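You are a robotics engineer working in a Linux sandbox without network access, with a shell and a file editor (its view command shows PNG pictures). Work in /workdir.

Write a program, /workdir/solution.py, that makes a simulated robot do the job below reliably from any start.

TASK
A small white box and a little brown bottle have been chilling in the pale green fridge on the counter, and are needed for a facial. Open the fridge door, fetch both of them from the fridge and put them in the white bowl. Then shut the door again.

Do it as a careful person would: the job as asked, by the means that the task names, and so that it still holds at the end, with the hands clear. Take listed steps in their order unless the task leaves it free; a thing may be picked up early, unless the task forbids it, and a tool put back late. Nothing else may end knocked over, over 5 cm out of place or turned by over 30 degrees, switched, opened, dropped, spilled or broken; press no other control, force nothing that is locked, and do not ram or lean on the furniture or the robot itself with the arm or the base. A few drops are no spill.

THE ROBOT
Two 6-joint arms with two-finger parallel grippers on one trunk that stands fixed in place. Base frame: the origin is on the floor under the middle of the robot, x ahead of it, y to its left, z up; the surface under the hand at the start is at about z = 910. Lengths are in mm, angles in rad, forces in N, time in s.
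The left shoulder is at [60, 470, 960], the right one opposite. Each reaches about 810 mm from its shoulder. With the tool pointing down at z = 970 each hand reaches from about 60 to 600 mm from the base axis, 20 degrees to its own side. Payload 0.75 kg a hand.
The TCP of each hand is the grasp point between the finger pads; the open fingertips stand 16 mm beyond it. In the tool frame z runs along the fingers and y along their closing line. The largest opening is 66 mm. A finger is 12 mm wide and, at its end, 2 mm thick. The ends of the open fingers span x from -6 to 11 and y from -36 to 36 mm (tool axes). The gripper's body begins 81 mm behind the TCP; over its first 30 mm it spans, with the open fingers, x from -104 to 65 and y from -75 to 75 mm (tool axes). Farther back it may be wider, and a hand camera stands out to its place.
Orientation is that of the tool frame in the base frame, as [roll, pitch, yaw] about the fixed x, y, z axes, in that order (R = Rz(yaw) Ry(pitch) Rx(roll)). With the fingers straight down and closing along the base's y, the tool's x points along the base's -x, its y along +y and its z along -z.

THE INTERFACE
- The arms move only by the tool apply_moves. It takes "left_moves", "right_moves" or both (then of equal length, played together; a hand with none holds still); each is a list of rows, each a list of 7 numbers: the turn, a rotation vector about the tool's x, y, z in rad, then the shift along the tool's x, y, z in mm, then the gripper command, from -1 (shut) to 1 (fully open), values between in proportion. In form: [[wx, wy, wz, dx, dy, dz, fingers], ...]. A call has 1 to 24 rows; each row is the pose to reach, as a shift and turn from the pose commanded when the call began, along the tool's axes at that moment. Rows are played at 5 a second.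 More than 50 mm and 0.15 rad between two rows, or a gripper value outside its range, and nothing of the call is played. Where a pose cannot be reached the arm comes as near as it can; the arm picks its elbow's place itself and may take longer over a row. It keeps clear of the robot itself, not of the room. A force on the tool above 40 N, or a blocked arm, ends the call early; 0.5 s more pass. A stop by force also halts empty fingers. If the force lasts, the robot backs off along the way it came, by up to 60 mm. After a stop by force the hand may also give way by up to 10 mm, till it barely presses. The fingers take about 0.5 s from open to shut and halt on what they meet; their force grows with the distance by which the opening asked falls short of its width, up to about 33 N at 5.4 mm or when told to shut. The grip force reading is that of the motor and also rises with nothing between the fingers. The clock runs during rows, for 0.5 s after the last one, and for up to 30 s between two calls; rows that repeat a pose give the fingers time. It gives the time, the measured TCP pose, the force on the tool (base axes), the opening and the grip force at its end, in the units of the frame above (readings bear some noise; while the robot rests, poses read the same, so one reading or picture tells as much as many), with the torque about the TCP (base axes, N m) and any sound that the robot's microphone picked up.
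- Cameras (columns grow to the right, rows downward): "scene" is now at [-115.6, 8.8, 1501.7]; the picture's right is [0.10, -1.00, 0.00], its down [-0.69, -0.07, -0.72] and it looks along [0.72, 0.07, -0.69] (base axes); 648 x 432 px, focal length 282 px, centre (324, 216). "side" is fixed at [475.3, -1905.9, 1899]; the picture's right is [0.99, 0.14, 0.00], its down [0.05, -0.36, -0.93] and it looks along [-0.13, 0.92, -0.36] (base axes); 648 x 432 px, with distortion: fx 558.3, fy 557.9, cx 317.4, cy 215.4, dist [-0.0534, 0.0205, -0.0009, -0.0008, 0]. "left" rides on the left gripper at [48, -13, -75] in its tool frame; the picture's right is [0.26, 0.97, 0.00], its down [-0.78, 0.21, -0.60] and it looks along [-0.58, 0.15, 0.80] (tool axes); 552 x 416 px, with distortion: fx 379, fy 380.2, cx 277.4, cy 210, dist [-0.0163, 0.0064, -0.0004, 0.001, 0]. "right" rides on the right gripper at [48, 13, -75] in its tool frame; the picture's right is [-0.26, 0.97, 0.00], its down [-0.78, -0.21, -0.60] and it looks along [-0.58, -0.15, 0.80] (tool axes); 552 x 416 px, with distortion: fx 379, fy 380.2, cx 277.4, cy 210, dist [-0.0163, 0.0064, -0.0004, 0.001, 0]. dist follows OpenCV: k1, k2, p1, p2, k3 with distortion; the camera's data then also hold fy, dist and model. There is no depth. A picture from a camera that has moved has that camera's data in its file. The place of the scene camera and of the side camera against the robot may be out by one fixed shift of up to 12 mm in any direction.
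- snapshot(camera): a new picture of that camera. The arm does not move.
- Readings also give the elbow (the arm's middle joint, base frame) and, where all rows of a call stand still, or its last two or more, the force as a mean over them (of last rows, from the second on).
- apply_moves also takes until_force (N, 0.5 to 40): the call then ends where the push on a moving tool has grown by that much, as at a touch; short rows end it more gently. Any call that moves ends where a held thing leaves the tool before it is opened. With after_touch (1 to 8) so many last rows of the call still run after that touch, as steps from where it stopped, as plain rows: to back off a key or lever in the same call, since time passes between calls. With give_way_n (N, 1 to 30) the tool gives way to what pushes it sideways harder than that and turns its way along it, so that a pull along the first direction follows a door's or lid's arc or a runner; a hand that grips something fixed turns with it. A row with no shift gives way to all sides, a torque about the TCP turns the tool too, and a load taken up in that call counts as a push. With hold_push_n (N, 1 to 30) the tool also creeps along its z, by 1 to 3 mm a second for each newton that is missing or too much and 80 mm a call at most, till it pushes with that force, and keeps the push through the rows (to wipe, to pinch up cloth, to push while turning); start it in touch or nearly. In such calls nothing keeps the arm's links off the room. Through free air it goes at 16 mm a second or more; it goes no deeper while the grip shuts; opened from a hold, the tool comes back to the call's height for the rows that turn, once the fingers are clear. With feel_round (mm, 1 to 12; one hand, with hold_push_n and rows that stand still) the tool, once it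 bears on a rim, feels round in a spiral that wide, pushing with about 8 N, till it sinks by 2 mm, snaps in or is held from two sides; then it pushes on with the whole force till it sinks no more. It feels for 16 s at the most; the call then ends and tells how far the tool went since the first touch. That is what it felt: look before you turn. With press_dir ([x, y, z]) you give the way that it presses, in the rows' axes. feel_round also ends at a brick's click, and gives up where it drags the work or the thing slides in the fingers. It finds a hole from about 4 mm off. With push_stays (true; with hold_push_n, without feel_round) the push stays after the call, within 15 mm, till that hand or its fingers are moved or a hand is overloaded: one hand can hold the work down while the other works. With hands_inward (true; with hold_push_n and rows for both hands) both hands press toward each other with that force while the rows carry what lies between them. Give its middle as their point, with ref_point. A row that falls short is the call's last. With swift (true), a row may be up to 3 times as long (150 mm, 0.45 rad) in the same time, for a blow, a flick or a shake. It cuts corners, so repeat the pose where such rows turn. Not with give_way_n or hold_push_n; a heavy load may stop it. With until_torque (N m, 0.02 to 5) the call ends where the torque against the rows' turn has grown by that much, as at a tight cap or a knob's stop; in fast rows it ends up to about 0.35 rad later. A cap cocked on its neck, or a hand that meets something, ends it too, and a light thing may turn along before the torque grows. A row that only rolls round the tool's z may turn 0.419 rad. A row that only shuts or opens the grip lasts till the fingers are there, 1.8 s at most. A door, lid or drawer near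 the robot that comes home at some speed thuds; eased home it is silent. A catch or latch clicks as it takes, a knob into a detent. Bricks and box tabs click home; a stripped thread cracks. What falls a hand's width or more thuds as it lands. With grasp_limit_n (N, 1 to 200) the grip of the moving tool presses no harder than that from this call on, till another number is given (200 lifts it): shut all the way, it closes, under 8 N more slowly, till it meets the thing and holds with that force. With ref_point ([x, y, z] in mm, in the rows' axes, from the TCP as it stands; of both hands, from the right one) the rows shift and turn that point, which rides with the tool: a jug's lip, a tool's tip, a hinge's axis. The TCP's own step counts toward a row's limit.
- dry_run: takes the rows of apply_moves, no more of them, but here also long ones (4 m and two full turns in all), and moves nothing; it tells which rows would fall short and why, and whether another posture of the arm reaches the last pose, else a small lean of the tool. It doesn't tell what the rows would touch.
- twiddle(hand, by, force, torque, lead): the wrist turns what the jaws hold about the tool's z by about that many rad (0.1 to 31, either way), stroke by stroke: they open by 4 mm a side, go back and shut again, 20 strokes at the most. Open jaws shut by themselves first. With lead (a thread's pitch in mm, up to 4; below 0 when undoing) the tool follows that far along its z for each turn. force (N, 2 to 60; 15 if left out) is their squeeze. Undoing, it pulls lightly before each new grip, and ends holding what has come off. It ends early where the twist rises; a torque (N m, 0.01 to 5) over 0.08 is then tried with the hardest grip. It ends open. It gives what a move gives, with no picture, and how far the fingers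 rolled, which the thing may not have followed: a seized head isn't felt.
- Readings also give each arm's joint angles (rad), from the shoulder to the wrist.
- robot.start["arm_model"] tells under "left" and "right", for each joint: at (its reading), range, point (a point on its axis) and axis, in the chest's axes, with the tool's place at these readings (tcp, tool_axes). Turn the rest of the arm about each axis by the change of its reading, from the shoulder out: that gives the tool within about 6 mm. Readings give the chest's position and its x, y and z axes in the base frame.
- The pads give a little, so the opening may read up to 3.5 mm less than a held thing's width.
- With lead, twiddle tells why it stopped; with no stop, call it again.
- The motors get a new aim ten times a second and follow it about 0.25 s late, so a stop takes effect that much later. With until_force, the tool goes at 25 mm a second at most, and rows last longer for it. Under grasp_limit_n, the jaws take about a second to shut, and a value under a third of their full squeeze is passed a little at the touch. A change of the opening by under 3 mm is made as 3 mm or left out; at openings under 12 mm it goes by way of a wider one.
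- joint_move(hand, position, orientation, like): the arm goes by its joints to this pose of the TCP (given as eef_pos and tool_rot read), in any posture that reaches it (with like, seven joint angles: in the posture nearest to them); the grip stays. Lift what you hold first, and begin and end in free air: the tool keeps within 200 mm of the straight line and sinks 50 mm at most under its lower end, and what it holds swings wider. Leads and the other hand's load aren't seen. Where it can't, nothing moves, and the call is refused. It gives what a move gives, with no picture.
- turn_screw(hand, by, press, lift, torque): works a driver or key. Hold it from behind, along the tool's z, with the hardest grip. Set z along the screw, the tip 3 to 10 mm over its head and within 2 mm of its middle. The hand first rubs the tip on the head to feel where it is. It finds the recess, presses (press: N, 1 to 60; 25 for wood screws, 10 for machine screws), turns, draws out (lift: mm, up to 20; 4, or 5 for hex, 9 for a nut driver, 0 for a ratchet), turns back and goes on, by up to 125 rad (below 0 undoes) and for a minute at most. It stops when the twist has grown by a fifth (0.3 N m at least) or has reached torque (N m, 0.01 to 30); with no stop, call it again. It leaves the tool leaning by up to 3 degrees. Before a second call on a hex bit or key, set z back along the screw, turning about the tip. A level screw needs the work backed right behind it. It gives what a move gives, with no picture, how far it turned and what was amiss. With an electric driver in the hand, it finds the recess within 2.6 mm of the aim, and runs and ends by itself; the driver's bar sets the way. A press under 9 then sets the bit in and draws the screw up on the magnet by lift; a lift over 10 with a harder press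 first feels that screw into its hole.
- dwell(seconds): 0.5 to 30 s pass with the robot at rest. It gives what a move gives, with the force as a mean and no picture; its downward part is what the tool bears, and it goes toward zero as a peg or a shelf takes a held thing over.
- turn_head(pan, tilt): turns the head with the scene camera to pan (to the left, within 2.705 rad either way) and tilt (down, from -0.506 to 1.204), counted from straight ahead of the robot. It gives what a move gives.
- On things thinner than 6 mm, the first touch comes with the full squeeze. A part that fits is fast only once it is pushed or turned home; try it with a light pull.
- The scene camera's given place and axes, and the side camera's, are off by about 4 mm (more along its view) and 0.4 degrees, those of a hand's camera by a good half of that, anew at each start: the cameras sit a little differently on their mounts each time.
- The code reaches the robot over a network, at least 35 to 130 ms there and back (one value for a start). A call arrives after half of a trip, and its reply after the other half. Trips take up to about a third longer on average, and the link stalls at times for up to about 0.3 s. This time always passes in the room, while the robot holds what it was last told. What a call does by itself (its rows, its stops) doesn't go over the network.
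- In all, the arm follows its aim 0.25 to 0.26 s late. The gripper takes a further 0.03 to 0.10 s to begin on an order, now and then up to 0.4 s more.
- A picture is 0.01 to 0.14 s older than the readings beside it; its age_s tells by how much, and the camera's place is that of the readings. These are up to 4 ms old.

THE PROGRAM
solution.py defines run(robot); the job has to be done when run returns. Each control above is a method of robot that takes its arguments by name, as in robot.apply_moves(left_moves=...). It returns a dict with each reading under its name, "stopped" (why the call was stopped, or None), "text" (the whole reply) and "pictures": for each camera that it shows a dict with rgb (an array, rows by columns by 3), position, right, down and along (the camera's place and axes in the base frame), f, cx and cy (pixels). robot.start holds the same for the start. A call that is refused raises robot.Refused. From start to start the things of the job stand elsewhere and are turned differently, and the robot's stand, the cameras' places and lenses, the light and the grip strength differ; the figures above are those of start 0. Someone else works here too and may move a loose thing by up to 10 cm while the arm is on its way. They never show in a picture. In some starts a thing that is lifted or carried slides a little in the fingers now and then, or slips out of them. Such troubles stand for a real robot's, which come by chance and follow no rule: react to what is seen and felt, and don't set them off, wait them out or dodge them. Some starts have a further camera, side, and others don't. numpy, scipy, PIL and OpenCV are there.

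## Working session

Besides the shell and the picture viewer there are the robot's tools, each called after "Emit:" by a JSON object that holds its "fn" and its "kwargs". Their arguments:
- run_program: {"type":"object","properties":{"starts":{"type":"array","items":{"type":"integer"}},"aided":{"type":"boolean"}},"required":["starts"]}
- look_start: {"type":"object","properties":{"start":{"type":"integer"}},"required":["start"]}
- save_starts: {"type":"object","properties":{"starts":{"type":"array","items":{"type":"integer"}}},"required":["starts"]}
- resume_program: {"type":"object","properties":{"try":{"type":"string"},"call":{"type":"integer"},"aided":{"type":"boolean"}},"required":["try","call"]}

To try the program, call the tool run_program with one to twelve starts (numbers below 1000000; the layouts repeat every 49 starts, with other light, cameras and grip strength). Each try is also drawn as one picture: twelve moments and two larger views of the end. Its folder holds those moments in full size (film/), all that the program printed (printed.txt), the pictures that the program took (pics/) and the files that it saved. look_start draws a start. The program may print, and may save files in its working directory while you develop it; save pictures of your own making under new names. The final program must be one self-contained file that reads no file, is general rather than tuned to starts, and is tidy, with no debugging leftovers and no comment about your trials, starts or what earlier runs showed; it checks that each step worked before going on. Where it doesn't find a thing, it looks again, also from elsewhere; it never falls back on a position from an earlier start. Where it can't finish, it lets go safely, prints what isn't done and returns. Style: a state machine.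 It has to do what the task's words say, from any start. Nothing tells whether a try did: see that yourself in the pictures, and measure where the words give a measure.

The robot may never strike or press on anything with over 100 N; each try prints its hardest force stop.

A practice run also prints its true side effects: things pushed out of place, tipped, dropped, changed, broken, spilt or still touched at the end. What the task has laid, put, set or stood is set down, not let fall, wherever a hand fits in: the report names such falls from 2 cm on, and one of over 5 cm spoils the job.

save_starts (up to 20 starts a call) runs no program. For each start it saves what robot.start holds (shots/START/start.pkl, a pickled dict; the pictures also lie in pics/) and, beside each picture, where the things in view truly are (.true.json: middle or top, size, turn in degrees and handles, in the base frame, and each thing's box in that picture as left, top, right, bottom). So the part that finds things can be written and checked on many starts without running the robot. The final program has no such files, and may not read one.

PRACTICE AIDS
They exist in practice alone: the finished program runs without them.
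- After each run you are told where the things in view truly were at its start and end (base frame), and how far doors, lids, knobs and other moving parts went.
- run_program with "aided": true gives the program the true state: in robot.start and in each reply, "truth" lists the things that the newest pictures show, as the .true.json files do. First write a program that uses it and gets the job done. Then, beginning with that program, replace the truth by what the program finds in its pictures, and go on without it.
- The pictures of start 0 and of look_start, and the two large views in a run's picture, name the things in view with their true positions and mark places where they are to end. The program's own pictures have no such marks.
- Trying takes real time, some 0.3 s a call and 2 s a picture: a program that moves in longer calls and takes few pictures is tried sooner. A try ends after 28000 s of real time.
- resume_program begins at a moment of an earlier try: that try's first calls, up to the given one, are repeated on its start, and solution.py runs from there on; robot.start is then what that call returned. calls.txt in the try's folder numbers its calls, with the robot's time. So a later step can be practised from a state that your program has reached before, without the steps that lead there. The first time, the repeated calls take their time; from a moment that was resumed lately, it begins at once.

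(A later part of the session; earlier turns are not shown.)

```bash
cd /workdir && sed -n 1,480p solution.py
```

```text
"""Fetch the bottle and the box from the little fridge, stand them in the bowl, shut the door.

The head camera finds things roughly; each hand then finds them again with its own camera,
because a hand truly lies some way from where its motors say it is. Lengths are in mm and
angles in degrees.
"""
import copy
from collections import Counter

import cv2
import numpy as np
from scipy.ndimage import gaussian_filter1d
from scipy.spatial.transform import Rotation


# ---------------------------------------------------------------- geometry

def vec(*values):
    return np.array(values, float)


def unit(v):
    return v / np.linalg.norm(v)


def flat(v):
    return vec(v[0], v[1], 0)


def turn(axis, degrees):
    return Rotation.from_rotvec(np.asarray(axis, float) * np.radians(degrees)).as_matrix()


def spin(degrees):
    return turn(UP, degrees)


def bearing(v):
    return np.degrees(np.arctan2(v[1], v[0]))


def tool(heading, pitch, roll=0):
    """Tool axes for fingers that point along a heading and down from level by pitch."""
    return spin(heading) @ turn((0, 1, 0), 90 + pitch) @ spin(roll)


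def span(half, step):
    """Steps from -half to half, zero among them."""
    return step * np.arange(-(half // step), half // step + 1)


def grid(*axes):
    return np.stack(np.meshgrid(*axes, indexing='ij'), -1).reshape(-1, len(axes)).astype(float)


def cuboid(low, high):
    return grid(*zip(low, high))


def rounded(low, high, radius):
    ways = np.array([unit(w) for w in grid(*[(-1, 0, 1)] * 3) if w.any()])
    corners = cuboid(np.add(low, radius), np.subtract(high, radius))
    return (corners[:, None] + radius * ways).reshape(-1, 3)


def lathe(profile, sides=24):
    a = np.linspace(0, 2 * np.pi, sides, endpoint=False)
    return np.concatenate([np.c_[r * np.cos(a), r * np.sin(a), np.full(sides, z)] for r, z in profile])


def tube(centres, radius):
    ball = lathe([(radius * np.cos(a), radius * np.sin(a)) for a in np.linspace(-np.pi / 2, np.pi / 2, 7)], 12)
    return (np.array(centres, float)[:, None] + ball).reshape(-1, 3)


UP = vec(0, 0, 1)
LEVEL = np.eye(3)
COUNTER = 910.0


class Pose:
    def __init__(self, pos, rot=LEVEL):
        self.pos, self.rot = np.array(pos, float), rot

    def at(self, points):
        return self.pos + np.asarray(points, float) @ self.rot.T

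    def local(self, points):
        return (np.asarray(points, float) - self.pos) @ self.rot

    def moved(self, by):
        return Pose(self.pos + by, self.rot)

    @property
    def yaw(self):
        return bearing(self.rot[:, 0])

    @property
    def lean(self):
        return np.degrees(np.arccos(np.clip(self.rot[2, 2], -1, 1)))


# ---------------------------------------------------------------- what the things look like
# A model is a list of convex parts, each with the colour map in which it stands out. The fridge
# and the bowl have their origin at their foot, the door at its hinge, the rest in their middle.

HINGE = vec(-170, -132, 0)
BAR = vec(-28, 242, 155)
DOOR_SWEEP = 268.5
FRIDGE_FLOOR, COUNTER_EDGE = 48.0, -370.0
SHUT_FRIDGE = [('mint', rounded((-170, -135, 15), (140, 135, 310), 10))]
CABINET = [('mint', rounded((-144, -135, 15), (136, 135, 310), 10)),
           ('shade', cuboid((-143, -110, 62), (-142, 110, 294)))]
DOOR = [('enamel', rounded((0, -3, 15), (26, 267, 310), 10))]
HANDLE_BY_COLOUR = [('steel', lathe([(2, -55), (4, -53), (4.9, -50), (4.9, 50), (4, 53), (2, 55)], 16)),
                    ('mint', DOOR[0][1] - BAR)]
HANDLE_BY_CONTRAST = [('odd', tube([(0, 0, -47), (0, 0, 47)], 5.5)),
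                      *(('odd', tube([(3.3, 0, 52.6 * end), (11, 0, 56 * end), (25, 0, 56 * end)], 5.5)) for end in (-1, 1))]

BOWL_RADIUS, BOWL_HEIGHT, BOWL_FLOOR = 70.0, 56.0, 7.0
BOWL = [('pale', lathe([(70, 56), (70, 54), (63, 30), (52, 12), (42, 1)], 36))]
RIM = [('pale', BOWL[0][1] - UP * BOWL_HEIGHT)]

ARCH = [(-16, 12.5 * np.cos(a), 18 + 12.5 * np.sin(a)) for a in np.linspace(0, np.pi, 13)]
LABEL = np.array(ARCH + [(-16, -12.5, -16), (-16, 12.5, -16)])
CARTON = cuboid((-16, -17.5, -52.5), (16, 17.5, 52.5))
LID = cuboid((-16, -17.5, 52), (16, 17.5, 52.5))
FLASK = lathe([(14.5, -46.5), (14.5, 2.5), (8.4, 27.5), (4, 46.5)])
BOTTLE = [('amber', lathe([(14.5, -1.5), (14.5, 2.5), (13.3, 7.5), (10.8, 11.2), (8, 13)])),
          ('gold', lathe([(8.4, 13), (8.4, 27.5)])),
          ('black', lathe([(5.2, 28), (5.2, 43.5), (3, 46.5)]))]
BOTTLE_FROM_FOOT = [('amber', lathe([(14, -46.5), (14.5, -41)])),
                    ('odd', lathe([(14, -46.5), (14.5, -45), (14.5, 2.5), (13.3, 7.5), (10.8, 11.2), (8, 13)]))]


def door_pose(fridge, angle):
    return Pose(fridge.at(HINGE), fridge.rot @ spin(angle))


# ---------------------------------------------------------------- vision

class View:
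    """A picture with its camera, and colour maps that hardly depend on brightness and colour cast."""

    def __init__(self, picture):
        self.pos = np.array(picture['position'], float)
        u, _, vt = np.linalg.svd(np.array([picture['right'], picture['down'], picture['along']], float))
        self.axes = u @ vt
        self.focal = vec(picture['f'], picture.get('fy') or picture['f'])
        self.centre = vec(picture['cx'], picture['cy'])
        self.dist = np.zeros(5) if picture.get('dist') is None else np.array(picture['dist'], float)
        rgb = np.asarray(picture['rgb'], np.float32)
        self.hidden = np.zeros(rgb.shape[:2], np.uint8)
        self.colour = np.log(cv2.GaussianBlur(rgb, (0, 0), 0.6) + 12)
        r, g, b = np.moveaxis(self.colour, -1, 0)
        light = (r + g + b) / 3
        bright = light >= np.percentile(light, 60)
        light, cool, red = (m - np.median(m[bright]) for m in (light, b - r, r - g))
        green = -red - 0.25 * cool
        self.maps = {'mint': np.clip(green, -0.06, 0.1) * 10 + np.clip(cool, -0.3, 0.15) * 2,
                     'shade': np.clip(-light, -0.1, 0.8) * 2.5,
                     'steel': -np.clip(green, -0.1, 0.1) * 7 - np.clip(cool, -0.5, 0.15) * 1.5 + np.clip(-light - 0.15, 0, 0.6),
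                     'pale': np.clip(cool, -0.4, 0.3) * 4,
                     'paper': np.clip(light, -1.5, 0.1) * 1.2 + np.clip(cool, -0.4, 0.3) * 3,
                     'blue': np.clip(cool, 0, 0.6) * 2.2,
                     'amber': np.clip(red, 0, 0.6) * 1.6 + np.clip(-light, 0, 1.2) * 0.4,
                     'gold': np.clip(-cool - 1.6 * red, 0, 0.6) * 2,
                     'black': np.clip(-light - np.clip(-cool, 0, 2), 0, 1.6) * 1.2,
                     'white': light * 2.5 + np.clip(red, -0.1, 0.06) * 8,
                     'odd': self.oddness()}
        self.maps['enamel'] = self.maps['mint'] - self.maps['shade']

    def oddness(self):
        """How much each pixel differs from its wider surroundings. Where these are glaring white, a faint difference counts for more."""
        small = cv2.resize(self.colour, None, fx=0.25, fy=0.25, interpolation=cv2.INTER_AREA)
        usual = cv2.medianBlur(np.clip((small - 2.5) * 80, 0, 255).astype(np.uint8), 21).astype(np.float32) / 80 + 2.5
        usual = cv2.resize(usual, self.colour.shape[1::-1])
        change = self.colour - usual
        light = change.mean(2, keepdims=True)
        gain = np.interp(np.exp(usual.min(2)) - 12, (240, 251), (1, 5)).astype(np.float32)
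        return np.clip(gain * (2 * np.abs(light[..., 0]) + 10 * np.linalg.norm(change - light, axis=2)), 0, 1)

    def project(self, points):
        q = (np.asarray(points, float) - self.pos) @ self.axes.T
        n = q[..., :2] / np.maximum(q[..., 2:], 5)
        r2 = np.minimum((n ** 2).sum(-1, keepdims=True), 2)
        return n * (1 + r2 * (self.dist[0] + r2 * self.dist[1])) * self.focal + self.centre - 0.5

    def silhouette(self, points, margin=0):
        mask = np.zeros_like(self.hidden)
        hull = cv2.convexHull(np.clip(self.project(points), -5000, 5000).astype(np.int32))
        cv2.fillConvexPoly(mask, hull, 1)
        return cv2.polylines(mask, [hull], True, 1, 2 * margin + 1)

    def hide(self, points, margin=3):
        self.hidden |= self.silhouette(points, margin)

    def hide_fingers(self, pos, rot, width):
        edges_of_finger = ((8, 0, 17), (8, 3, 17), (25, 0, -30), (20, 22, -34), (27, 0, -52), (24, 28, -52))
        for side in (-1, 1):
            self.hide(Pose(pos, rot).at([(a * x, side * (width / 2 + 1 + y), z) for x, y, z in edges_of_finger for a in (-1, 1)]))

    def hide_black(self, points):
        """Hide what is large and black within the outline of these points."""
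        dark = (self.maps['black'] > 0.6) * self.silhouette(points)
        self.hidden |= cv2.dilate(cv2.morphologyEx(dark, cv2.MORPH_OPEN, np.ones((5, 5), np.uint8)), np.ones((9, 9), np.uint8))

    def hide_unchanged(self, earlier):
        change = cv2.GaussianBlur(self.colour - earlier.colour, (0, 0), 1.0)
        change = np.abs(change - np.median(change, axis=(0, 1))).max(2) > 0.14
        self.hidden |= 1 - cv2.dilate(change.astype(np.uint8), np.ones((9, 9), np.uint8))

    def copy(self):
        twin = copy.copy(self)
        twin.hidden = self.hidden.copy()
        return twin

    def shows(self, points):
        columns, rows = np.rint(self.project(points)).astype(int).T
        height, width = self.hidden.shape
        return np.pad(self.hidden, 1, constant_values=1)[np.clip(rows, -1, height) + 1, np.clip(columns, -1, width) + 1] == 0


def sample(image, pixels, outside=0):
    uv = np.asarray(pixels, np.float32)
    return cv2.remap(image, uv[..., 0], uv[..., 1], cv2.INTER_LINEAR, borderMode=cv2.BORDER_CONSTANT, borderValue=outside)


def outline(view, part, pose, spacing=3.0):
    """Points of a convex part along its outline in the picture, with the outline's outward normals."""
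    uv = view.project(pose.at(part)).astype(np.float32)
    i = cv2.convexHull(uv, returnPoints=False)[:, 0]
    j = np.roll(i, -1)
    edge = uv[j] - uv[i]
    length = np.linalg.norm(edge, axis=1) + 1e-9
    ends = np.r_[0, np.cumsum(length)]
    n = int(np.clip(ends[-1] / spacing, 12, 1000 / spacing))
    along = (np.arange(n) + 0.5) * ends[-1] / n
    k = np.searchsorted(ends, along) - 1
    f = ((along - ends[k]) / length[k])[:, None]
    return part[i[k]] * (1 - f) + part[j[k]] * f, np.c_[edge[k, 1], -edge[k, 0]] / length[k, None]


def search(view, model, spots, turns=(LEVEL,), gap=2.5, spacing=8.0):
    """The pose among these whose outlines have the most contrast, and that contrast."""
    best, score = None, -np.inf
    maps = {name: np.where(view.hidden > 0, np.nan, cv2.GaussianBlur(view.maps[name], (0, 0), gap / 2)).astype(np.float32)
            for name, _ in model}
    tiles = (spots - spots.min(0)) // 130 @ (1, 100, 10000)
    for some in (spots[tiles == tile] for tile in np.unique(tiles)):
        for rot in turns:
            total = 0
            for name, part in model:
                points, normals = outline(view, part, Pose(some.mean(0), rot), spacing)
                uv = view.project(some[:, None] + points @ rot.T)
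                step = sample(maps[name], uv - gap * normals, np.nan) - sample(maps[name], uv + gap * normals, np.nan)
                seen = np.isfinite(step)
                total = total + np.where(seen, np.clip(step, -0.4, 0.7), 0).sum(1) / (0.6 * seen.sum(1) + 0.4 * len(points)) / len(model)
            if total.max() > score:
                best, score = Pose(some[total.argmax()], rot), total.max()
    return best, score


def edges(view, model, pose, reach):
    """For points on the model's outlines: normal, nearest edge in the picture, its strength, and whether it is in view."""
    found = []
    offsets = np.arange(-reach - 1.5, reach + 1.6, 0.5)
    for name, part in model:
        points, normals = outline(view, part, pose)
        uv = view.project(pose.at(points))
        lines = uv[:, None] + offsets[:, None] * normals[:, None]
        covered = sample(view.hidden, lines, 1)
        slope = -5 * gaussian_filter1d(sample(view.maps[name], lines), 1.6, axis=1, order=1, mode='nearest')
        slope[cv2.dilate(covered, np.ones((1, 7), np.uint8)) > 0] = 0
        k = np.clip((slope * np.exp(-0.5 * (offsets / reach) ** 2)).argmax(1), 1, len(offsets) - 2)
        a, b, c = (slope[np.arange(len(k)), k + d] for d in (-1, 0, 1))
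        peak = offsets[k] + 0.5 * np.clip(0.5 * (a - c) / np.minimum(a - 2 * b + c, -1e-6), -1, 1)
        seen = covered[:, len(offsets) // 2] == 0
        found.append((points, normals, uv + peak[:, None] * normals, np.clip(b / 0.35, 0, 1) * seen, seen))
    return [np.concatenate(column) for column in zip(*found)]


def fit(view, model, guess, slack, twist, reaches=(9, 6, 4, 3, 2.5)):
    """Pull the model's outlines onto the picture's edges. Gives the pose and the share of the outline that agrees.

    slack (mm) and twist (degrees) tell how far the pose may plausibly be from the guess, along and about x, y and z.
    """
    spread = np.r_[slack, np.radians(twist)]
    change = np.zeros(6)

    def changed(x):
        return Pose(guess.pos + x[:3], Rotation.from_rotvec(x[3:]).as_matrix() @ guess.rot)

    def misses(x):
        return ((view.project(changed(x).at(points)) - targets) * normals).sum(1)

    for reach in reaches:
        points, normals, targets, strength, seen = edges(view, model, changed(change), reach)
        for _ in range(3):
            miss = misses(change)
            slopes = np.stack([(misses(change + step) - miss) / step.sum() for step in np.diag([0.1] * 3 + [1e-3] * 3)], 1)
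            weight = strength / (1 + (miss / max(0.8, reach / 3)) ** 2) / max(1.5, reach / 3) ** 2
            change = change - np.linalg.solve(slopes.T @ (weight[:, None] * slopes) + np.diag(spread ** -2),
                                              slopes.T @ (weight * miss) + change / spread ** 2)
    agrees = (strength > 0.4) & (abs(misses(change)) < 1.5)
    return changed(change), agrees.sum() / max(seen.sum(), 0.5 * len(seen))


def find_on_counter(view, model, guess, reach, twist):
    """Find a large thing that stands on the counter, within reach and twist of where it is expected."""
    for step, turn_step in ((7, 5), (3, 2)):
        spots = guess.pos + grid(span(reach, step), span(reach, step), [0])
        guess, score = search(view, model, spots, [spin(a) @ guess.rot for a in span(twist, turn_step)], spacing=6)
        reach, twist = min(reach, 12), min(twist, 4)
    pose, share = fit(view, model, guess, (12, 12, 0.7), (0.2, 0.2, 3 if twist else 0.1), (5, 4, 3, 2.5))
    return Pose(flat(pose.pos) + UP * COUNTER, spin(pose.yaw)), share, score


def find_handle(view, guess, depth, reach, from_side):
    """The handle's pose, and how plainly it shows, where 1 is plain enough. From the front its colour tells best, except in glare."""
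    ahead = unit(flat(guess.pos - view.pos))
    spots = guess.pos + grid(span(depth, 8), span(reach, 2), span(36, 4)) @ np.array([ahead, np.cross(UP, ahead), UP])
    for model, enough in ((HANDLE_BY_COLOUR, 0.45), (HANDLE_BY_CONTRAST, 0.65))[from_side:]:
        rough, _ = search(view, model, spots, [turn(ahead, a) @ guess.rot for a in span(9, 3)], gap=4)
        pose, share = fit(view, model, rough, (10, 10, 10), (3, 3, 3))
        if share > enough:
            break
    return pose, share / enough


def best_fit(view, model, spots, turns, gap, slack, twist):
    """Search and fit with each of the turns in order, till one agrees well."""
    best, share = None, -1
    for rot in turns:
        rough, _ = search(view, model, spots, [rot], gap, 2 * gap)
        pose, agreement = fit(view, model, rough, (slack,) * 3, twist, (1.6 * gap, 1.2 * gap, gap, 4, 3, 2.5))
        if agreement > share:
            best, share = pose, agreement
        if share > 0.85:
            break
    return best, share


def find_near(view, model, guess, reach, turns=(LEVEL,), twist=0.1):
    """Find a small thing in a hand camera's picture, within reach of where it is expected. The hand may be askew."""
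    sight = guess.pos - view.pos
    ahead = unit(sight)
    step = np.linalg.norm(sight) / 75
    offsets = grid(span(reach * 2 / 3, 10), span(reach, step), span(reach, step))
    across = unit(np.cross(view.axes[1], ahead))
    spots = guess.pos + offsets @ np.array([ahead, across, np.cross(ahead, across)])
    tilts = [LEVEL] + [turn(spin(a)[:, 0], 7) for a in range(0, 360, 60)]
    return best_fit(view, model, spots, [tilt @ rot @ guess.rot for tilt in tilts for rot in turns], 5, 10, (5, 5, twist))


# ---------------------------------------------------------------- arms

UPPER_ARM, FOREARM, HAND = np.hypot(60, 300), 300.0, 200.0
CRANK = np.arctan2(60, 300)
FULL_STRETCH = 604.0
WIDE = 66.0
SAG = vec(0, 0, 4)
CAMERA, SIGHT = vec(48, -13, -75), vec(-0.58, 0.15, 0.8)


class Trouble(Exception):
    """A step did not work; the text tells how."""


class Arm:
    """One arm. Its poses are in its own readings: the head camera's frame plus `shift`.

    `goal` is where the hand should be, and `aim`, which is the goal plus `lead`, is what the motors are told.
    """

    def __init__(self, robot, side):
        self.robot, self.side = robot, side
        self.sign = 1 if side == 'left' else -1
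        self.shoulder = vec(60, 470 * self.sign, 960)
        self.home = vec(260, 450 * self.sign, 1200), tool(0, 75)
        self.lead, self.shift, self.opening = SAG, vec(0, 0, 0), WIDE
        self.heard_click = False
        self.read(robot.start)
        self.stay()

    def read(self, reply):
        self.pos = np.array(reply[self.side + '_eef_pos'], float)
        self.rot = Rotation.from_euler('xyz', reply[self.side + '_tool_rot']).as_matrix()
        self.force = np.array(reply[self.side + '_contact_force'], float)
        self.elbow = np.array(reply[self.side + '_elbow'], float)
        self.angles = np.array(reply[self.side + '_joint angles'], float)
        self.width = reply[self.side + '_grip_width']
        self.stopped = reply.get('stopped')
        self.fell_short = 'out of reach' in reply.get('text', '')
        self.heard_click |= any('heard' in line and 'click' in line for line in reply.get('text', '').splitlines())

    def stay(self):
        """After a stop the robot aims at where the hand is."""
        self.aim, self.goal, self.goal_rot = self.pos.copy(), self.pos - self.lead, self.rot.copy()

    def links(self):
        """Convex lumps that the arm stays within."""
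        ends = ((self.shoulder, 100), (self.elbow, 80), (self.pos - self.rot[:, 2] * HAND, 70),
                (self.pos - self.rot[:, 2] * 90, 130), (self.pos, 60))
        balls = [rounded(middle - radius, middle + radius, radius) for middle, radius in ends]
        return [np.r_[a, b] for a, b in zip(balls, balls[1:])]

    def wrist(self, pos, rot):
        return pos - rot[:, 2] * HAND - self.shoulder

    def stretch(self, pos, rot):
        return np.linalg.norm(self.wrist(pos, rot))

    def joints(self, pos, rot):
        """Joint angles (rad) with the elbow up and the wrist bent the usual way."""
        w = self.wrist(pos, rot)
        bend = np.arccos(np.clip((w @ w - UPPER_ARM ** 2 - FOREARM ** 2) / (2 * UPPER_ARM * FOREARM), -1, 1))
        lean = np.arctan2(np.hypot(w[0], w[1]), w[2]) - np.arctan2(FOREARM * np.sin(bend), UPPER_ARM + FOREARM * np.cos(bend))
        m = (spin(bearing(w)) @ turn((0, 1, 0), np.degrees(lean + bend))).T @ rot
        s = -self.sign
        return vec(s * np.radians(bearing(w)), lean - CRANK, 0, bend + CRANK, s * np.arctan2(m[1, 2], m[0, 2]),
                   np.arccos(np.clip(m[2, 2], -1, 1)), s * np.arctan2(m[2, 1], -m[2, 0]))

    def pose_at(self, q):
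        """The inverse of `joints`."""
        s = -self.sign
        upper, lower = (Rotation.from_euler('ZY', (s * q[0], lean)) for lean in (q[1] + CRANK, q[1] + q[3]))
        rot = (lower * Rotation.from_euler('ZYZ', (s * q[4], q[5], s * q[6]))).as_matrix()
        return self.shoulder + upper.apply(UP * UPPER_ARM) + lower.apply(UP * FOREARM) + rot[:, 2] * HAND, rot

    def leeway(self, pos, rot):
        """How far the pose is from the ends of the arm's reach and joints, and from a straight wrist, roughly in mm."""
        q = self.joints(pos, rot)
        return min(0.6 * (600 - self.stretch(pos, rot)), 60 * (q[5] - 0.3), 60 * (2.15 - q[5]), 120 * (3.02 - abs(q[6])))

    def within_reach(self, pos, rot):
        w = self.wrist(pos, rot)
        return pos - unit(w) * max(0, np.linalg.norm(w) - FULL_STRETCH)

    def swivelled(self, pos, rot, degrees):
        """The pose after a turn of the whole arm about its shoulder."""
        return self.shoulder + spin(degrees) @ (pos - self.shoulder), spin(degrees) @ rot

    def try_follow(self, poses, step=30, opening=None, rest=0, **options):
        """Go through the poses in straight lines. False if the robot stopped on the way, or could not get near the last."""
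        if opening is not None:
            self.opening = min(opening, WIDE)
        path, pos0, rot0 = [], self.aim, self.goal_rot
        for pos, rot in poses:
            pos = self.within_reach(pos + self.lead, rot)
            swing = Rotation.from_matrix(rot0.T @ rot).as_rotvec()
            n = int(max(np.linalg.norm(pos - pos0) / step, np.linalg.norm(swing) / 0.12)) + 1
            path += [(pos0 + (pos - pos0) * f, rot0 @ Rotation.from_rotvec(swing * f).as_matrix())
                     for f in np.arange(1, n + 1) / n]
            pos0, rot0 = pos, rot
        path += path[-1:] * rest
        self.goal = np.array(poses[-1][0], float)
        while path:
            part, path = path[:24], path[24:]
            axes = self.goal_rot.T
            rows = [[*Rotation.from_matrix(axes @ rot).as_rotvec().tolist(), *(axes @ (pos - self.aim)).tolist(),
                     float(self.opening / WIDE * 2 - 1)] for pos, rot in part]
            self.read(self.robot.apply_moves(**{self.side + '_moves': rows}, **options))
            if self.stopped:
                self.stay()
                return False
            if self.fell_short:
                self.aim, self.goal_rot = self.pos + SAG, self.rot.copy()
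                return np.linalg.norm(self.pos - self.goal) < 25
            self.aim, self.goal_rot = part[-1]
        return True

    def follow(self, poses, **options):
        self.try_follow(poses, **options)
        if self.stopped:
            raise Trouble(f'the {self.side} arm was stopped: {self.stopped}')

    def move(self, pos, rot=None, **options):
        self.follow([(pos, self.goal_rot if rot is None else rot)], **options)
```

```bash
cd /workdir && sed -n 480,960p solution.py
```

```text
    def settle(self, tolerance=2.5, tries=2):
        """In free air, aim past the goal by as much as the soft joints fall short of it."""
        for _ in range(tries):
            miss = self.within_reach(self.goal, self.goal_rot) - self.pos
            if np.linalg.norm(miss) < tolerance:
                break
            self.lead = np.clip(self.lead + 0.8 * miss, (-9, -9, -8), (9, 9, 18))
            self.try_follow([(self.goal, self.goal_rot)], rest=1)

    def relax(self):
        """Stop pushing sideways."""
        self.lead = UP * self.lead[2]
        self.try_follow([(flat(self.pos) + UP * self.goal[2], self.goal_rot)], step=12, rest=1)

    def grip(self, opening, **options):
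        self.try_follow([(self.goal, self.goal_rot)], opening=opening, rest=1, **options)

    def travel(self, pos, rot, **options):
        """Go to a pose through free air; by the joints where the wrist has far to turn."""
        self.lead = SAG
        if np.abs(self.joints(pos, rot) - self.angles)[4:].max() < 1.2:
            self.move(pos, rot, step=45, **options)
        if np.linalg.norm(self.pos - pos) > 35 or np.trace(self.rot.T @ rot) < 2.9:
            try:
                self.joint_move(pos, rot)
            except self.robot.Refused:
                self.follow([self.pose_at(q) for q in np.linspace(self.joints(self.pos, self.rot), self.joints(pos, rot), 12)], step=45)

    def joint_move(self, pos, rot):
        self.read(self.robot.joint_move(hand=self.side, position=(pos + self.lead).tolist(), like=self.joints(pos, rot).tolist(),
                                        orientation=Rotation.from_matrix(rot).as_euler('xyz').tolist()))
        if self.stopped:
            self.stay()
            raise Trouble(f'the {self.side} arm was stopped: {self.stopped}')
        self.aim, self.goal, self.goal_rot = pos + self.lead, pos.copy(), rot

    def park(self):
        self.travel(*self.home, opening=WIDE)

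    def vantage(self, target, rot, distance):
        """Where the hand has to be for its camera to face the target from that far."""
        return target - rot @ ((CAMERA + SIGHT * distance) * (1, self.sign, 1))

    def look(self, past_fingers=True):
        view = View(self.robot.snapshot(camera=self.side)['pictures'][self.side])
        if past_fingers:
            view.hide_fingers(self.pos, self.rot, self.width)
        return view


# ---------------------------------------------------------------- room for the hand

FRIDGE_BLOCKS = [((-140, 110, 0), (140, 135, 310)), ((-140, -135, 0), (140, -110, 310)),
                 ((-140, -135, 0), (140, 135, FRIDGE_FLOOR)), ((-140, -135, 285), (140, 135, 310)),
                 ((-130, -110, 186), (140, 110, 194)), ((110, -135, 0), (140, 135, 310))]
HAND_BODY = np.concatenate([grid((-20, 20), span(75, 15), (-81, -96, -111)), cuboid((40, -30, -88), (65, 30, -68)),
                            grid(np.linspace(-104, -50, 7), span(22, 22), (-90, -81)), cuboid((-111, -22, -116), (-75, 22, -96)),
                            lathe([(35, -130), (35, -165), (35, -200)], 8)])


def finger_points(opening):
    return np.array([(x * a, y * (opening / 2 + b), z) for x in (-1, 1) for y in (-1, 1)
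                     for a, b, z in ((6, 2, 16), (14, 9, 0), (21, 16, -16), (28, 22, -32), (25, 28, -60))])


def gap_to_block(points, low, high):
    beyond = np.maximum(np.subtract(low, points), np.subtract(points, high))
    return (np.linalg.norm(np.maximum(beyond, 0), axis=1) + np.minimum(beyond.max(1), 0)).min()


def gap_to_column(points, radius, low, high):
    beyond = np.c_[np.linalg.norm(points[:, :2], axis=1) - radius, np.maximum(low - points[:, 2], points[:, 2] - high)]
    return (np.linalg.norm(np.maximum(beyond, 0), axis=1) + np.minimum(beyond.max(1), 0)).min()


def height_over_bowl(points):
    """How far points, given from the bowl's foot, could sink before one meets the bowl or the counter."""
    surface = np.interp(np.linalg.norm(points[:, :2], axis=1), (42, 50, 60, 67, 73, 80), (BOWL_FLOOR, 14, 31, BOWL_HEIGHT, BOWL_HEIGHT, 0))
    return (points[:, 2] - surface).min()


# ---------------------------------------------------------------- the two things to fetch

class Item:
    """A thing to fetch. It is taken near its top, by fingers that lean toward its foot; lying, it may be taken by either end."""

    def __init__(self):
        self.pose = self.way_out = None
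        self.inside, self.in_bowl = True, False
        self.false_leads = []

    @property
    def lying(self):
        return self.pose.lean > 45

    @property
    def astray(self):
        """Whether it has been moved and is neither in the bowl nor seen in the fridge."""
        return bool(self.way_out) and not self.in_bowl and not (self.pose and self.inside)

    @property
    def opening(self):
        return WIDE if self.pose is None else min(WIDE, self.snug_opening + 6 * self.lying)

    def grip_pose(self, pose, around, lean, roll):
        if self.lying:
            rot = turn(pose.rot[:, 2], roll) @ tool(bearing(-pose.rot[:, 2]) + around, 90 - lean)
            return pose.at(UP * self.grip_height * (1 if abs(around) < 90 else -1)) - rot[:, 2] * (5 + abs(roll) / 5), rot
        rot = pose.rot @ tool(around, lean, 180)
        return pose.at(UP * self.grip_height) + rot[:, 2] * self.depth(lean), rot

    def misfit(self, around):
        """What speaks against coming from this side."""
        if not self.lying:
            return self.misfit_standing(around)
        aslant = abs((around + 90) % 180 - 90)
        return 0.15 * aslant + 100 * (aslant > 30) + self.misfit_head_down * (abs(around) > 90)

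    def is_held(self, width):
        return self.widths[0] < width < self.widths[1]

    def untried(self, spots, lying):
        """Those of the spots where it hasn't been sought in vain."""
        for lead in self.false_leads:
            if (lead.lean > 45) == lying:
                spots = spots[np.linalg.norm(spots - lead.pos, axis=1) > 40]
        return spots


class Bottle(Item):
    name, hull, in_hand = 'bottle', FLASK, BOTTLE
    radius, half_width, half_height = 15, 14.5, 46.5
    grip_height, snug_opening, squeeze, widths = 20.5, 46, 15, (5, 32)
    misfit_head_down, rolls = 20, (0, -15, 15)

    def depth(self, lean):
        """Steep fingers stop short, so that they hold the collar and not the sloping shoulder."""
        return 3 - 0.4 * max(0, lean - 35)

    def model(self, inside, lying, from_foot=False):
        return BOTTLE_FROM_FOOT if from_foot else BOTTLE

    def least_share(self):
        return 0.33 if self.lying else 0.42

    def has_colour(self, cool, red):
        return red > 0.22

    def headings(self, step):
        return [0]

    def headings_in_hand(self, width, around):
        return [0]

    def misfit_standing(self, around):
        return 0


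class Box(Item):
    name, hull, in_hand = 'box', CARTON, [('white', LID), ('paper', CARTON), ('blue', LABEL)]
    radius, half_width, half_height = 22, 16.5, 52.5
    grip_height, snug_opening, squeeze, widths = 33.5, WIDE, 8, (26, 51)
    misfit_head_down, rolls = 0, (0,)

    def depth(self, lean):
        return 6

    def model(self, inside, lying, from_foot=False):
        faces = [('white' if inside else 'pale', CARTON)]
        return faces + [('blue', LABEL)] if inside and not lying else faces

    def least_share(self):
        return 0.42 if self.inside else 0.65

    def has_colour(self, cool, red):
        return (cool > 0.25) & (red < -0.08)

    def headings(self, step):
        return span(48, step)

    def headings_in_hand(self, width, around):
        return [0, 7] if width < 39 else span(16, 8) - around

    def misfit_standing(self, around):
        return 0.05 * abs((around + 45) % 90 - 45)


# ---------------------------------------------------------------- the job

AJAR, HANDOVER, DOOR_OPEN = 8.0, 28.0, 95.0
HEAD_POSES = ((0.12, 0.7), (-0.05, 0.62), (0.35, 0.8), (0.12, 0.5))
WAITING = vec(280, 300, 1200), tool(-5, 30, 180)
LYING = [spin(a) @ turn((0, 1, 0), 90) for a in range(0, 360, 15)]


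class Job:
    """The states are the methods from `survey` on; each returns the name of the next one."""

    def __init__(self, robot):
        self.robot = robot
        self.left, self.right = Arm(robot, 'left'), Arm(robot, 'right')
        self.items = [Bottle(), Box()]
        self.item = self.plan = self.beside_bottle = None
        self.fridge = self.bowl = self.bowl_at_first = self.before = None
        self.bowl_shift = self.item_shift = self.bowl_slid = vec(0, 0, 0)
        self.askew = LEVEL
        self.angle = 0.0
        self.on_handle, self.lifted = None, False
        self.fetching = self.pulling = self.door_is_shut = True
        self.tries = Counter()

    # -- looking with the head

    def overview(self):
        view = View(self.robot.snapshot(camera='scene')['pictures']['scene'])
        for link in self.left.links() + self.right.links():
            view.hide_black(link)
        return view

    def overviews(self):
        """The usual picture, then others with the head turned elsewhere."""
        yield self.overview()
        for pan, tilt in HEAD_POSES[1:]:
            self.robot.turn_head(pan=pan, tilt=tilt)
            view = self.overview()
            self.robot.turn_head(pan=HEAD_POSES[0][0], tilt=HEAD_POSES[0][1])
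            yield view

    def see_bowl(self, view, reach=130):
        guess = self.bowl or Pose(vec(420, 230, COUNTER))
        bowl, share, score = find_on_counter(view, BOWL, guess, reach, 0)
        if share > 0.6 and score > 0.3:
            self.bowl = bowl
        return self.bowl is bowl

    def fit_cabinet(self, view, *angles):
        """The fridge's pose and the share of its outline that agrees, leaving out the door at these angles."""
        view = view.copy()
        for angle in angles:
            view.hide(door_pose(self.fridge, angle).at(DOOR[0][1]))
        fridge, share, score = find_on_counter(view, CABINET if min(angles) > 50 else CABINET[:1], self.fridge, 50, 20)
        return fridge, share if score > 0.17 else 0

    def see_cabinet(self, view):
        fridge, share = self.fit_cabinet(view, self.angle)
        if share > (0.33 if self.angle > 50 else 0.55):
            self.fridge = fridge
        return self.fridge is fridge

    def see_door(self):
        """Measure the door's angle; the hands have to be away from it. The hinge is taken to have stayed, unless it plainly hasn't."""
        for view in self.overviews():
            guess = door_pose(self.fridge, self.angle)
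            rough, _ = search(view, DOOR, guess.pos[None], [spin(a) @ guess.rot for a in span(45, 1)], spacing=4)
            door, share = fit(view, DOOR, rough, (1.5, 1.5, 0.7), (0.2, 0.2, 3), (5, 4, 3, 2.5))
            moved, moved_share, _ = find_on_counter(view, DOOR, guess, 35, 30)
            if moved_share > max(share + 0.12, 0.35):
                door, share, self.angle = moved, moved_share, moved.yaw - self.fridge.yaw
                self.see_cabinet(view)
                self.fridge = Pose(door.pos - self.fridge.rot @ HINGE, self.fridge.rot)
            if share > 0.35:
                self.angle = door.yaw - self.fridge.yaw
                self.see_bowl(view)
                return
        raise Trouble("I can't see the door")

    def see_in_fridge(self, view, item):
        spots = item.untried(self.fridge.at(grid(np.arange(-132, 80, 4), span(96, 3), [FRIDGE_FLOOR + item.half_height])), False)
        model = item.model(True, False)
        pose, score = search(view, model, spots, [self.fridge.rot], gap=1.5, spacing=2.5)
        item.pose, item.inside = fit(view, model, pose, (5, 5, 0.5), (0.1, 0.1, 0.1), (2, 1.5))[0] if score > 0.28 else None, True

    def see_anywhere(self, view, item, gap, shift=0):
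        """Ways in which the item may be standing or lying, on the counter or the fridge's floor: merit, pose, and whether inside."""
        view.hide(self.bowl.at(BOWL[0][1]) + shift, int(gap))
        for other in self.items:
            if other is not item and other.pose:
                view.hide(other.pose.at(other.hull) + shift, int(gap))
        counter = grid(np.arange(220, 700, 4), np.arange(-320, self.bowl.pos[1] + 160, 4), [COUNTER])
        local = self.fridge.local(counter)
        counter = counter[(np.abs(local[:, :2]) > (150, 145)).any(1) & (local[:, 0] > COUNTER_EDGE - 20) & (local[:, 0] < 0)]
        floor = self.fridge.at(grid(np.arange(-136, 80, 4), span(96, 4), [FRIDGE_FLOOR]))
        leads = []
        for inside, surface in ((False, counter), (True, floor)):
            for lying, height, turns in ((True, item.half_width, LYING), (False, item.half_height, [spin(a) for a in item.headings(15)])):
                spots, model = item.untried(surface + UP * height, lying) + shift, item.model(inside, lying)
                spots = spots[view.shows(spots)]
                if len(spots):
                    pose, score = search(view, model, spots, turns, gap, 2 * gap)
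                    share = fit(view, model, pose, (6, 6, 4), (4, 4, 6), (1.5 * gap, gap, max(1.5, gap / 2)))[1]
                    poses = [pose]
                    if lying and item.hull is FLASK:
                        near = spots[np.linalg.norm(spots - pose.pos, axis=1) < 50]
                        end_for_end = [spin(180 + a) @ pose.rot for a in span(45, 15)]
                        poses.append(search(view, model, near, end_for_end, gap, 2 * gap)[0])
                    leads += [(min(share, 2 * score) + 0.05 * lying, pose.moved(-shift), inside) for pose in poses]
        return sorted((lead for lead in leads if lead[0] > 0.55), key=lambda lead: -lead[0])

    # -- the door

    def bowl_in_way(self):
        """How far the bowl reaches into the door's sweep."""
        from_hinge = self.fridge.local(self.bowl.pos) - HINGE
        return DOOR_SWEEP + BOWL_RADIUS + 2 - np.hypot(*from_hinge[:2]) if from_hinge[0] < 20 else 0

    @property
    def outward(self):
        """The way to pull the shut door: a little toward the handle's side, so that the fridge doesn't turn."""
        return spin(-12) @ -self.fridge.rot[:, 0]

    def handle(self, angle):
        door = door_pose(self.fridge, angle)
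        return Pose(door.at(BAR), door.rot)

    def door_grip(self, arm, angle):
        """The hand's pose on the handle at this angle of the door.

        To pull, the left hand comes from the side and has a finger behind the bar, which would slip out of a straight pinch.
        To push, it comes from the front and higher up, clear of the filled bowl.
        """
        if arm is self.right:
            heading, pitch = next((pair for pair in ((20, 20), (25, 15), (30, 12), (35, 8))
                                   if arm.stretch(self.handle(0).pos, tool(*pair)) < 577), (40, 5))
            rot, up, depth = tool(heading + (85 - heading) * angle / DOOR_OPEN, pitch + (38 - pitch) * min(1, angle / 40)), -5, -1
        elif self.pulling:
            rot, up, depth = tool(self.fridge.yaw - 58 + 0.65 * angle, 30 + 0.18 * angle), 0, 3
        else:
            rot, up, depth = tool(self.fridge.yaw - 8 + 0.7 * angle, 15), 10, -1
        return self.handle(angle).pos + arm.shift + UP * up + rot[:, 2] * depth, rot

    def sight_handle(self, arm):
        """Learn where the handle is in this arm's readings: how far off from a distance, then how far aside and up from close by.

        A faint outline is believed once two looks agree on it.
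        """
        handle, earlier = self.handle(self.angle), None
        from_side = arm is self.left and self.pulling
        rot = self.door_grip(arm, self.angle)[1]
        ahead, level_view = unit(flat(rot[:, 2])), tool(bearing(rot[:, 2]), 36)
        for back in (230, 200, 170, 140):
            spot = handle.pos + flat(arm.shift) - ahead * back + UP * 10
            if arm.leeway(spot, level_view) < 0 and back > 140:
                continue
            arm.move(spot, level_view, step=45, opening=WIDE, rest=1)
            seen, plain = find_handle(arm.look(), handle.moved(flat(arm.shift)), 32, 60, from_side)
            if plain > 1 or plain > 0.6 and earlier and np.linalg.norm(seen.pos - earlier.pos) < 15:
                arm.shift, enough = flat(seen.pos - handle.pos), min(0.92, plain - 0.1)
                break
            earlier = seen
        else:
            raise Trouble("I can't see the handle")
        for back, reach in ((100, 36), (60, 12)):
            pos, rot = self.door_grip(arm, self.angle)
            arm.move(pos - rot[:, 2] * back, rot, rest=1)
            arm.settle()
            view, guess = arm.look(), handle.moved(arm.shift)
            seen, plain = find_handle(view, guess, 0, reach, from_side)
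            if plain > enough:
                aside = np.cross(UP, unit(flat(seen.pos - view.pos)))
                arm.shift = flat(arm.shift) + aside * (aside @ (seen.pos - guess.pos)) + UP * np.clip(0.8 * (seen.pos - handle.pos)[2], -15, 15)

    def take_handle(self, arm):
        """Grip the handle, and fit the hand's arc to where the fingers have come to rest."""
        fresh = self.on_handle is not arm
        if not fresh and arm.opening == 0:
            return self.check_handle(arm)
        if fresh:
            self.leave_handle()
            arm.park()
            self.sight_handle(arm)
            pos, rot = self.door_grip(arm, self.angle)
            from_side = arm is self.left and self.pulling
            pos = pos - self.handle(self.angle).rot[:, 0] * 2.5 * from_side
            arm.move(pos - rot[:, 2] * 25, step=20, opening=27 if from_side else 30, rest=1)
            arm.settle()
            self.on_handle = arm
            arm.try_follow([(pos, rot)], step=12)
        arm.grip(0, grasp_limit_n=200)
        self.check_handle(arm)
        axes = self.handle(self.angle).rot
        miss = flat(arm.pos - self.door_grip(arm, self.angle)[0]) @ axes
        if not fresh:
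            self.angle -= np.degrees(miss[0] / BAR[1])
        arm.shift, arm.lead = arm.shift + axes @ (miss * (fresh, 1, 0)), UP * arm.lead[2]

    def check_handle(self, arm):
        if not 5 < arm.width < 16:
            raise Trouble('the handle is not between the fingers')

    def leave_handle(self):
        arm, self.on_handle = self.on_handle, None
        if arm:
            arm.relax()
            arm.grip(32)
            clear = arm.goal - arm.goal_rot[:, 2] * 90 + UP * 20
            out = flat(clear - arm.shoulder)
            drawn_in = clear - unit(out) * max(0, np.linalg.norm(out) - 470) + UP * 50
            arm.try_follow([(pos, arm.goal_rot) for pos in (arm.goal - arm.goal_rot[:, 2] * 35, clear, drawn_in)], step=20)
            arm.park()

    def soft_way(self, arm):
        """The part of a pull on the shut door that lies across the arm, where the arm is a soft spring."""
        across = unit(np.cross(UP, arm.pos - arm.shoulder))
        return across * (across @ self.outward)

    def draw_steadily(self, arm):
        """Raise the pull on the handle till the door comes.

        The arm is stiff along its length and soft across it, so each of the two parts of the pull is raised in its own way.
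        """
        start, out = arm.pos.copy(), -self.fridge.rot[:, 0]
        pos, rot = self.door_grip(arm, self.angle)
        inward = unit(flat(arm.shoulder - pos))
        across = np.cross(inward, UP)
        draw, swivel = 2.0, 0.0
        for k in range(20):
            arm.try_follow([arm.swivelled(pos + inward * draw, rot, swivel)])
            if (arm.pos - start) @ out > 10 + abs(swivel):
                break
            pull, wish = -arm.force @ inward, min(20 + 1.4 * k, np.sqrt(max(0, 35 ** 2 - (arm.force @ across) ** 2)))
            draw += -1.5 if arm.stopped else np.clip((wish - pull) / 6, -1.5, 2.5)
            if pull > wish - 9:
                swivel += 0.45 * self.soft_way(arm) @ across
        for angle, part in ((4, 0.5), (6, 0.2)):
            arm.try_follow([arm.swivelled(*self.door_grip(arm, angle), swivel * part)], step=8)

    def tug(self, arm):
        """Give the handle a short, brisk pull, which the fridge's own mass resists."""
        pos, rot = self.door_grip(arm, self.angle)
        arm.try_follow([(pos + self.outward * (32 + 4 * self.tries['catch']), rot)], step=48)

    def unlatch(self, arm):
        """Pull the door off its catch, and see that the fridge itself has stayed put."""
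        start = arm.pos.copy()
        before, share_before = self.fit_cabinet(self.overview(), 0, AJAR)
        (self.tug if self.tries['catch'] else self.draw_steadily)(arm)
        self.tries['catch'] += 1
        arm.try_follow([self.door_grip(arm, AJAR)], step=8)
        self.check_handle(arm)
        view = self.overview()
        after, share_after = self.fit_cabinet(view, 0, AJAR)
        self.see_bowl(view)
        self.angle = AJAR
        slid = min(share_before, share_after) > 0.45 and np.linalg.norm(after.pos - before.pos) > 10
        if slid or (start - arm.pos) @ self.fridge.rot[:, 0] < 15:
            self.swing(arm, 0)
            raise Trouble('the door sticks')

    def swing(self, arm, angle):
        while abs(angle - self.angle) > 0.1:
            end = self.angle + np.clip(angle - self.angle, -32, 32)
            arm.follow([self.door_grip(arm, a) for a in np.linspace(self.angle, end, 9)[1:]], step=25)
            self.angle = end
            self.check_handle(arm)

    def press_home(self, arm):
        """Ease the door on till its catch clicks, or till something holds the hand back."""
        soft = self.soft_way(arm)
        for k in range(13):
            if arm.heard_click or np.linalg.norm(flat(arm.pos - arm.goal)) > 32:
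                break
            pos, rot = self.door_grip(arm, max(4.5 - 1.2 * k, -5))
            if not arm.try_follow([(pos - soft * 5 * max(0, k - 2), rot)]):
                break
        self.angle = 0.0

    # -- the items

    def wanted(self):
        return [item for item in self.items if self.fetching and not item.in_bowl and self.tries[item.name] < 7]

    def filled(self):
        return any(item.in_bowl for item in self.items)

    def holding(self):
        return self.item is not None and self.left.opening == 0 and self.item.is_held(self.left.width)

    def room(self, pos, rot, item):
        """How far the left hand at this pose stays from everything but the item and what it rests on."""
        fingers = Pose(pos, rot).at(finger_points(item.opening))
```

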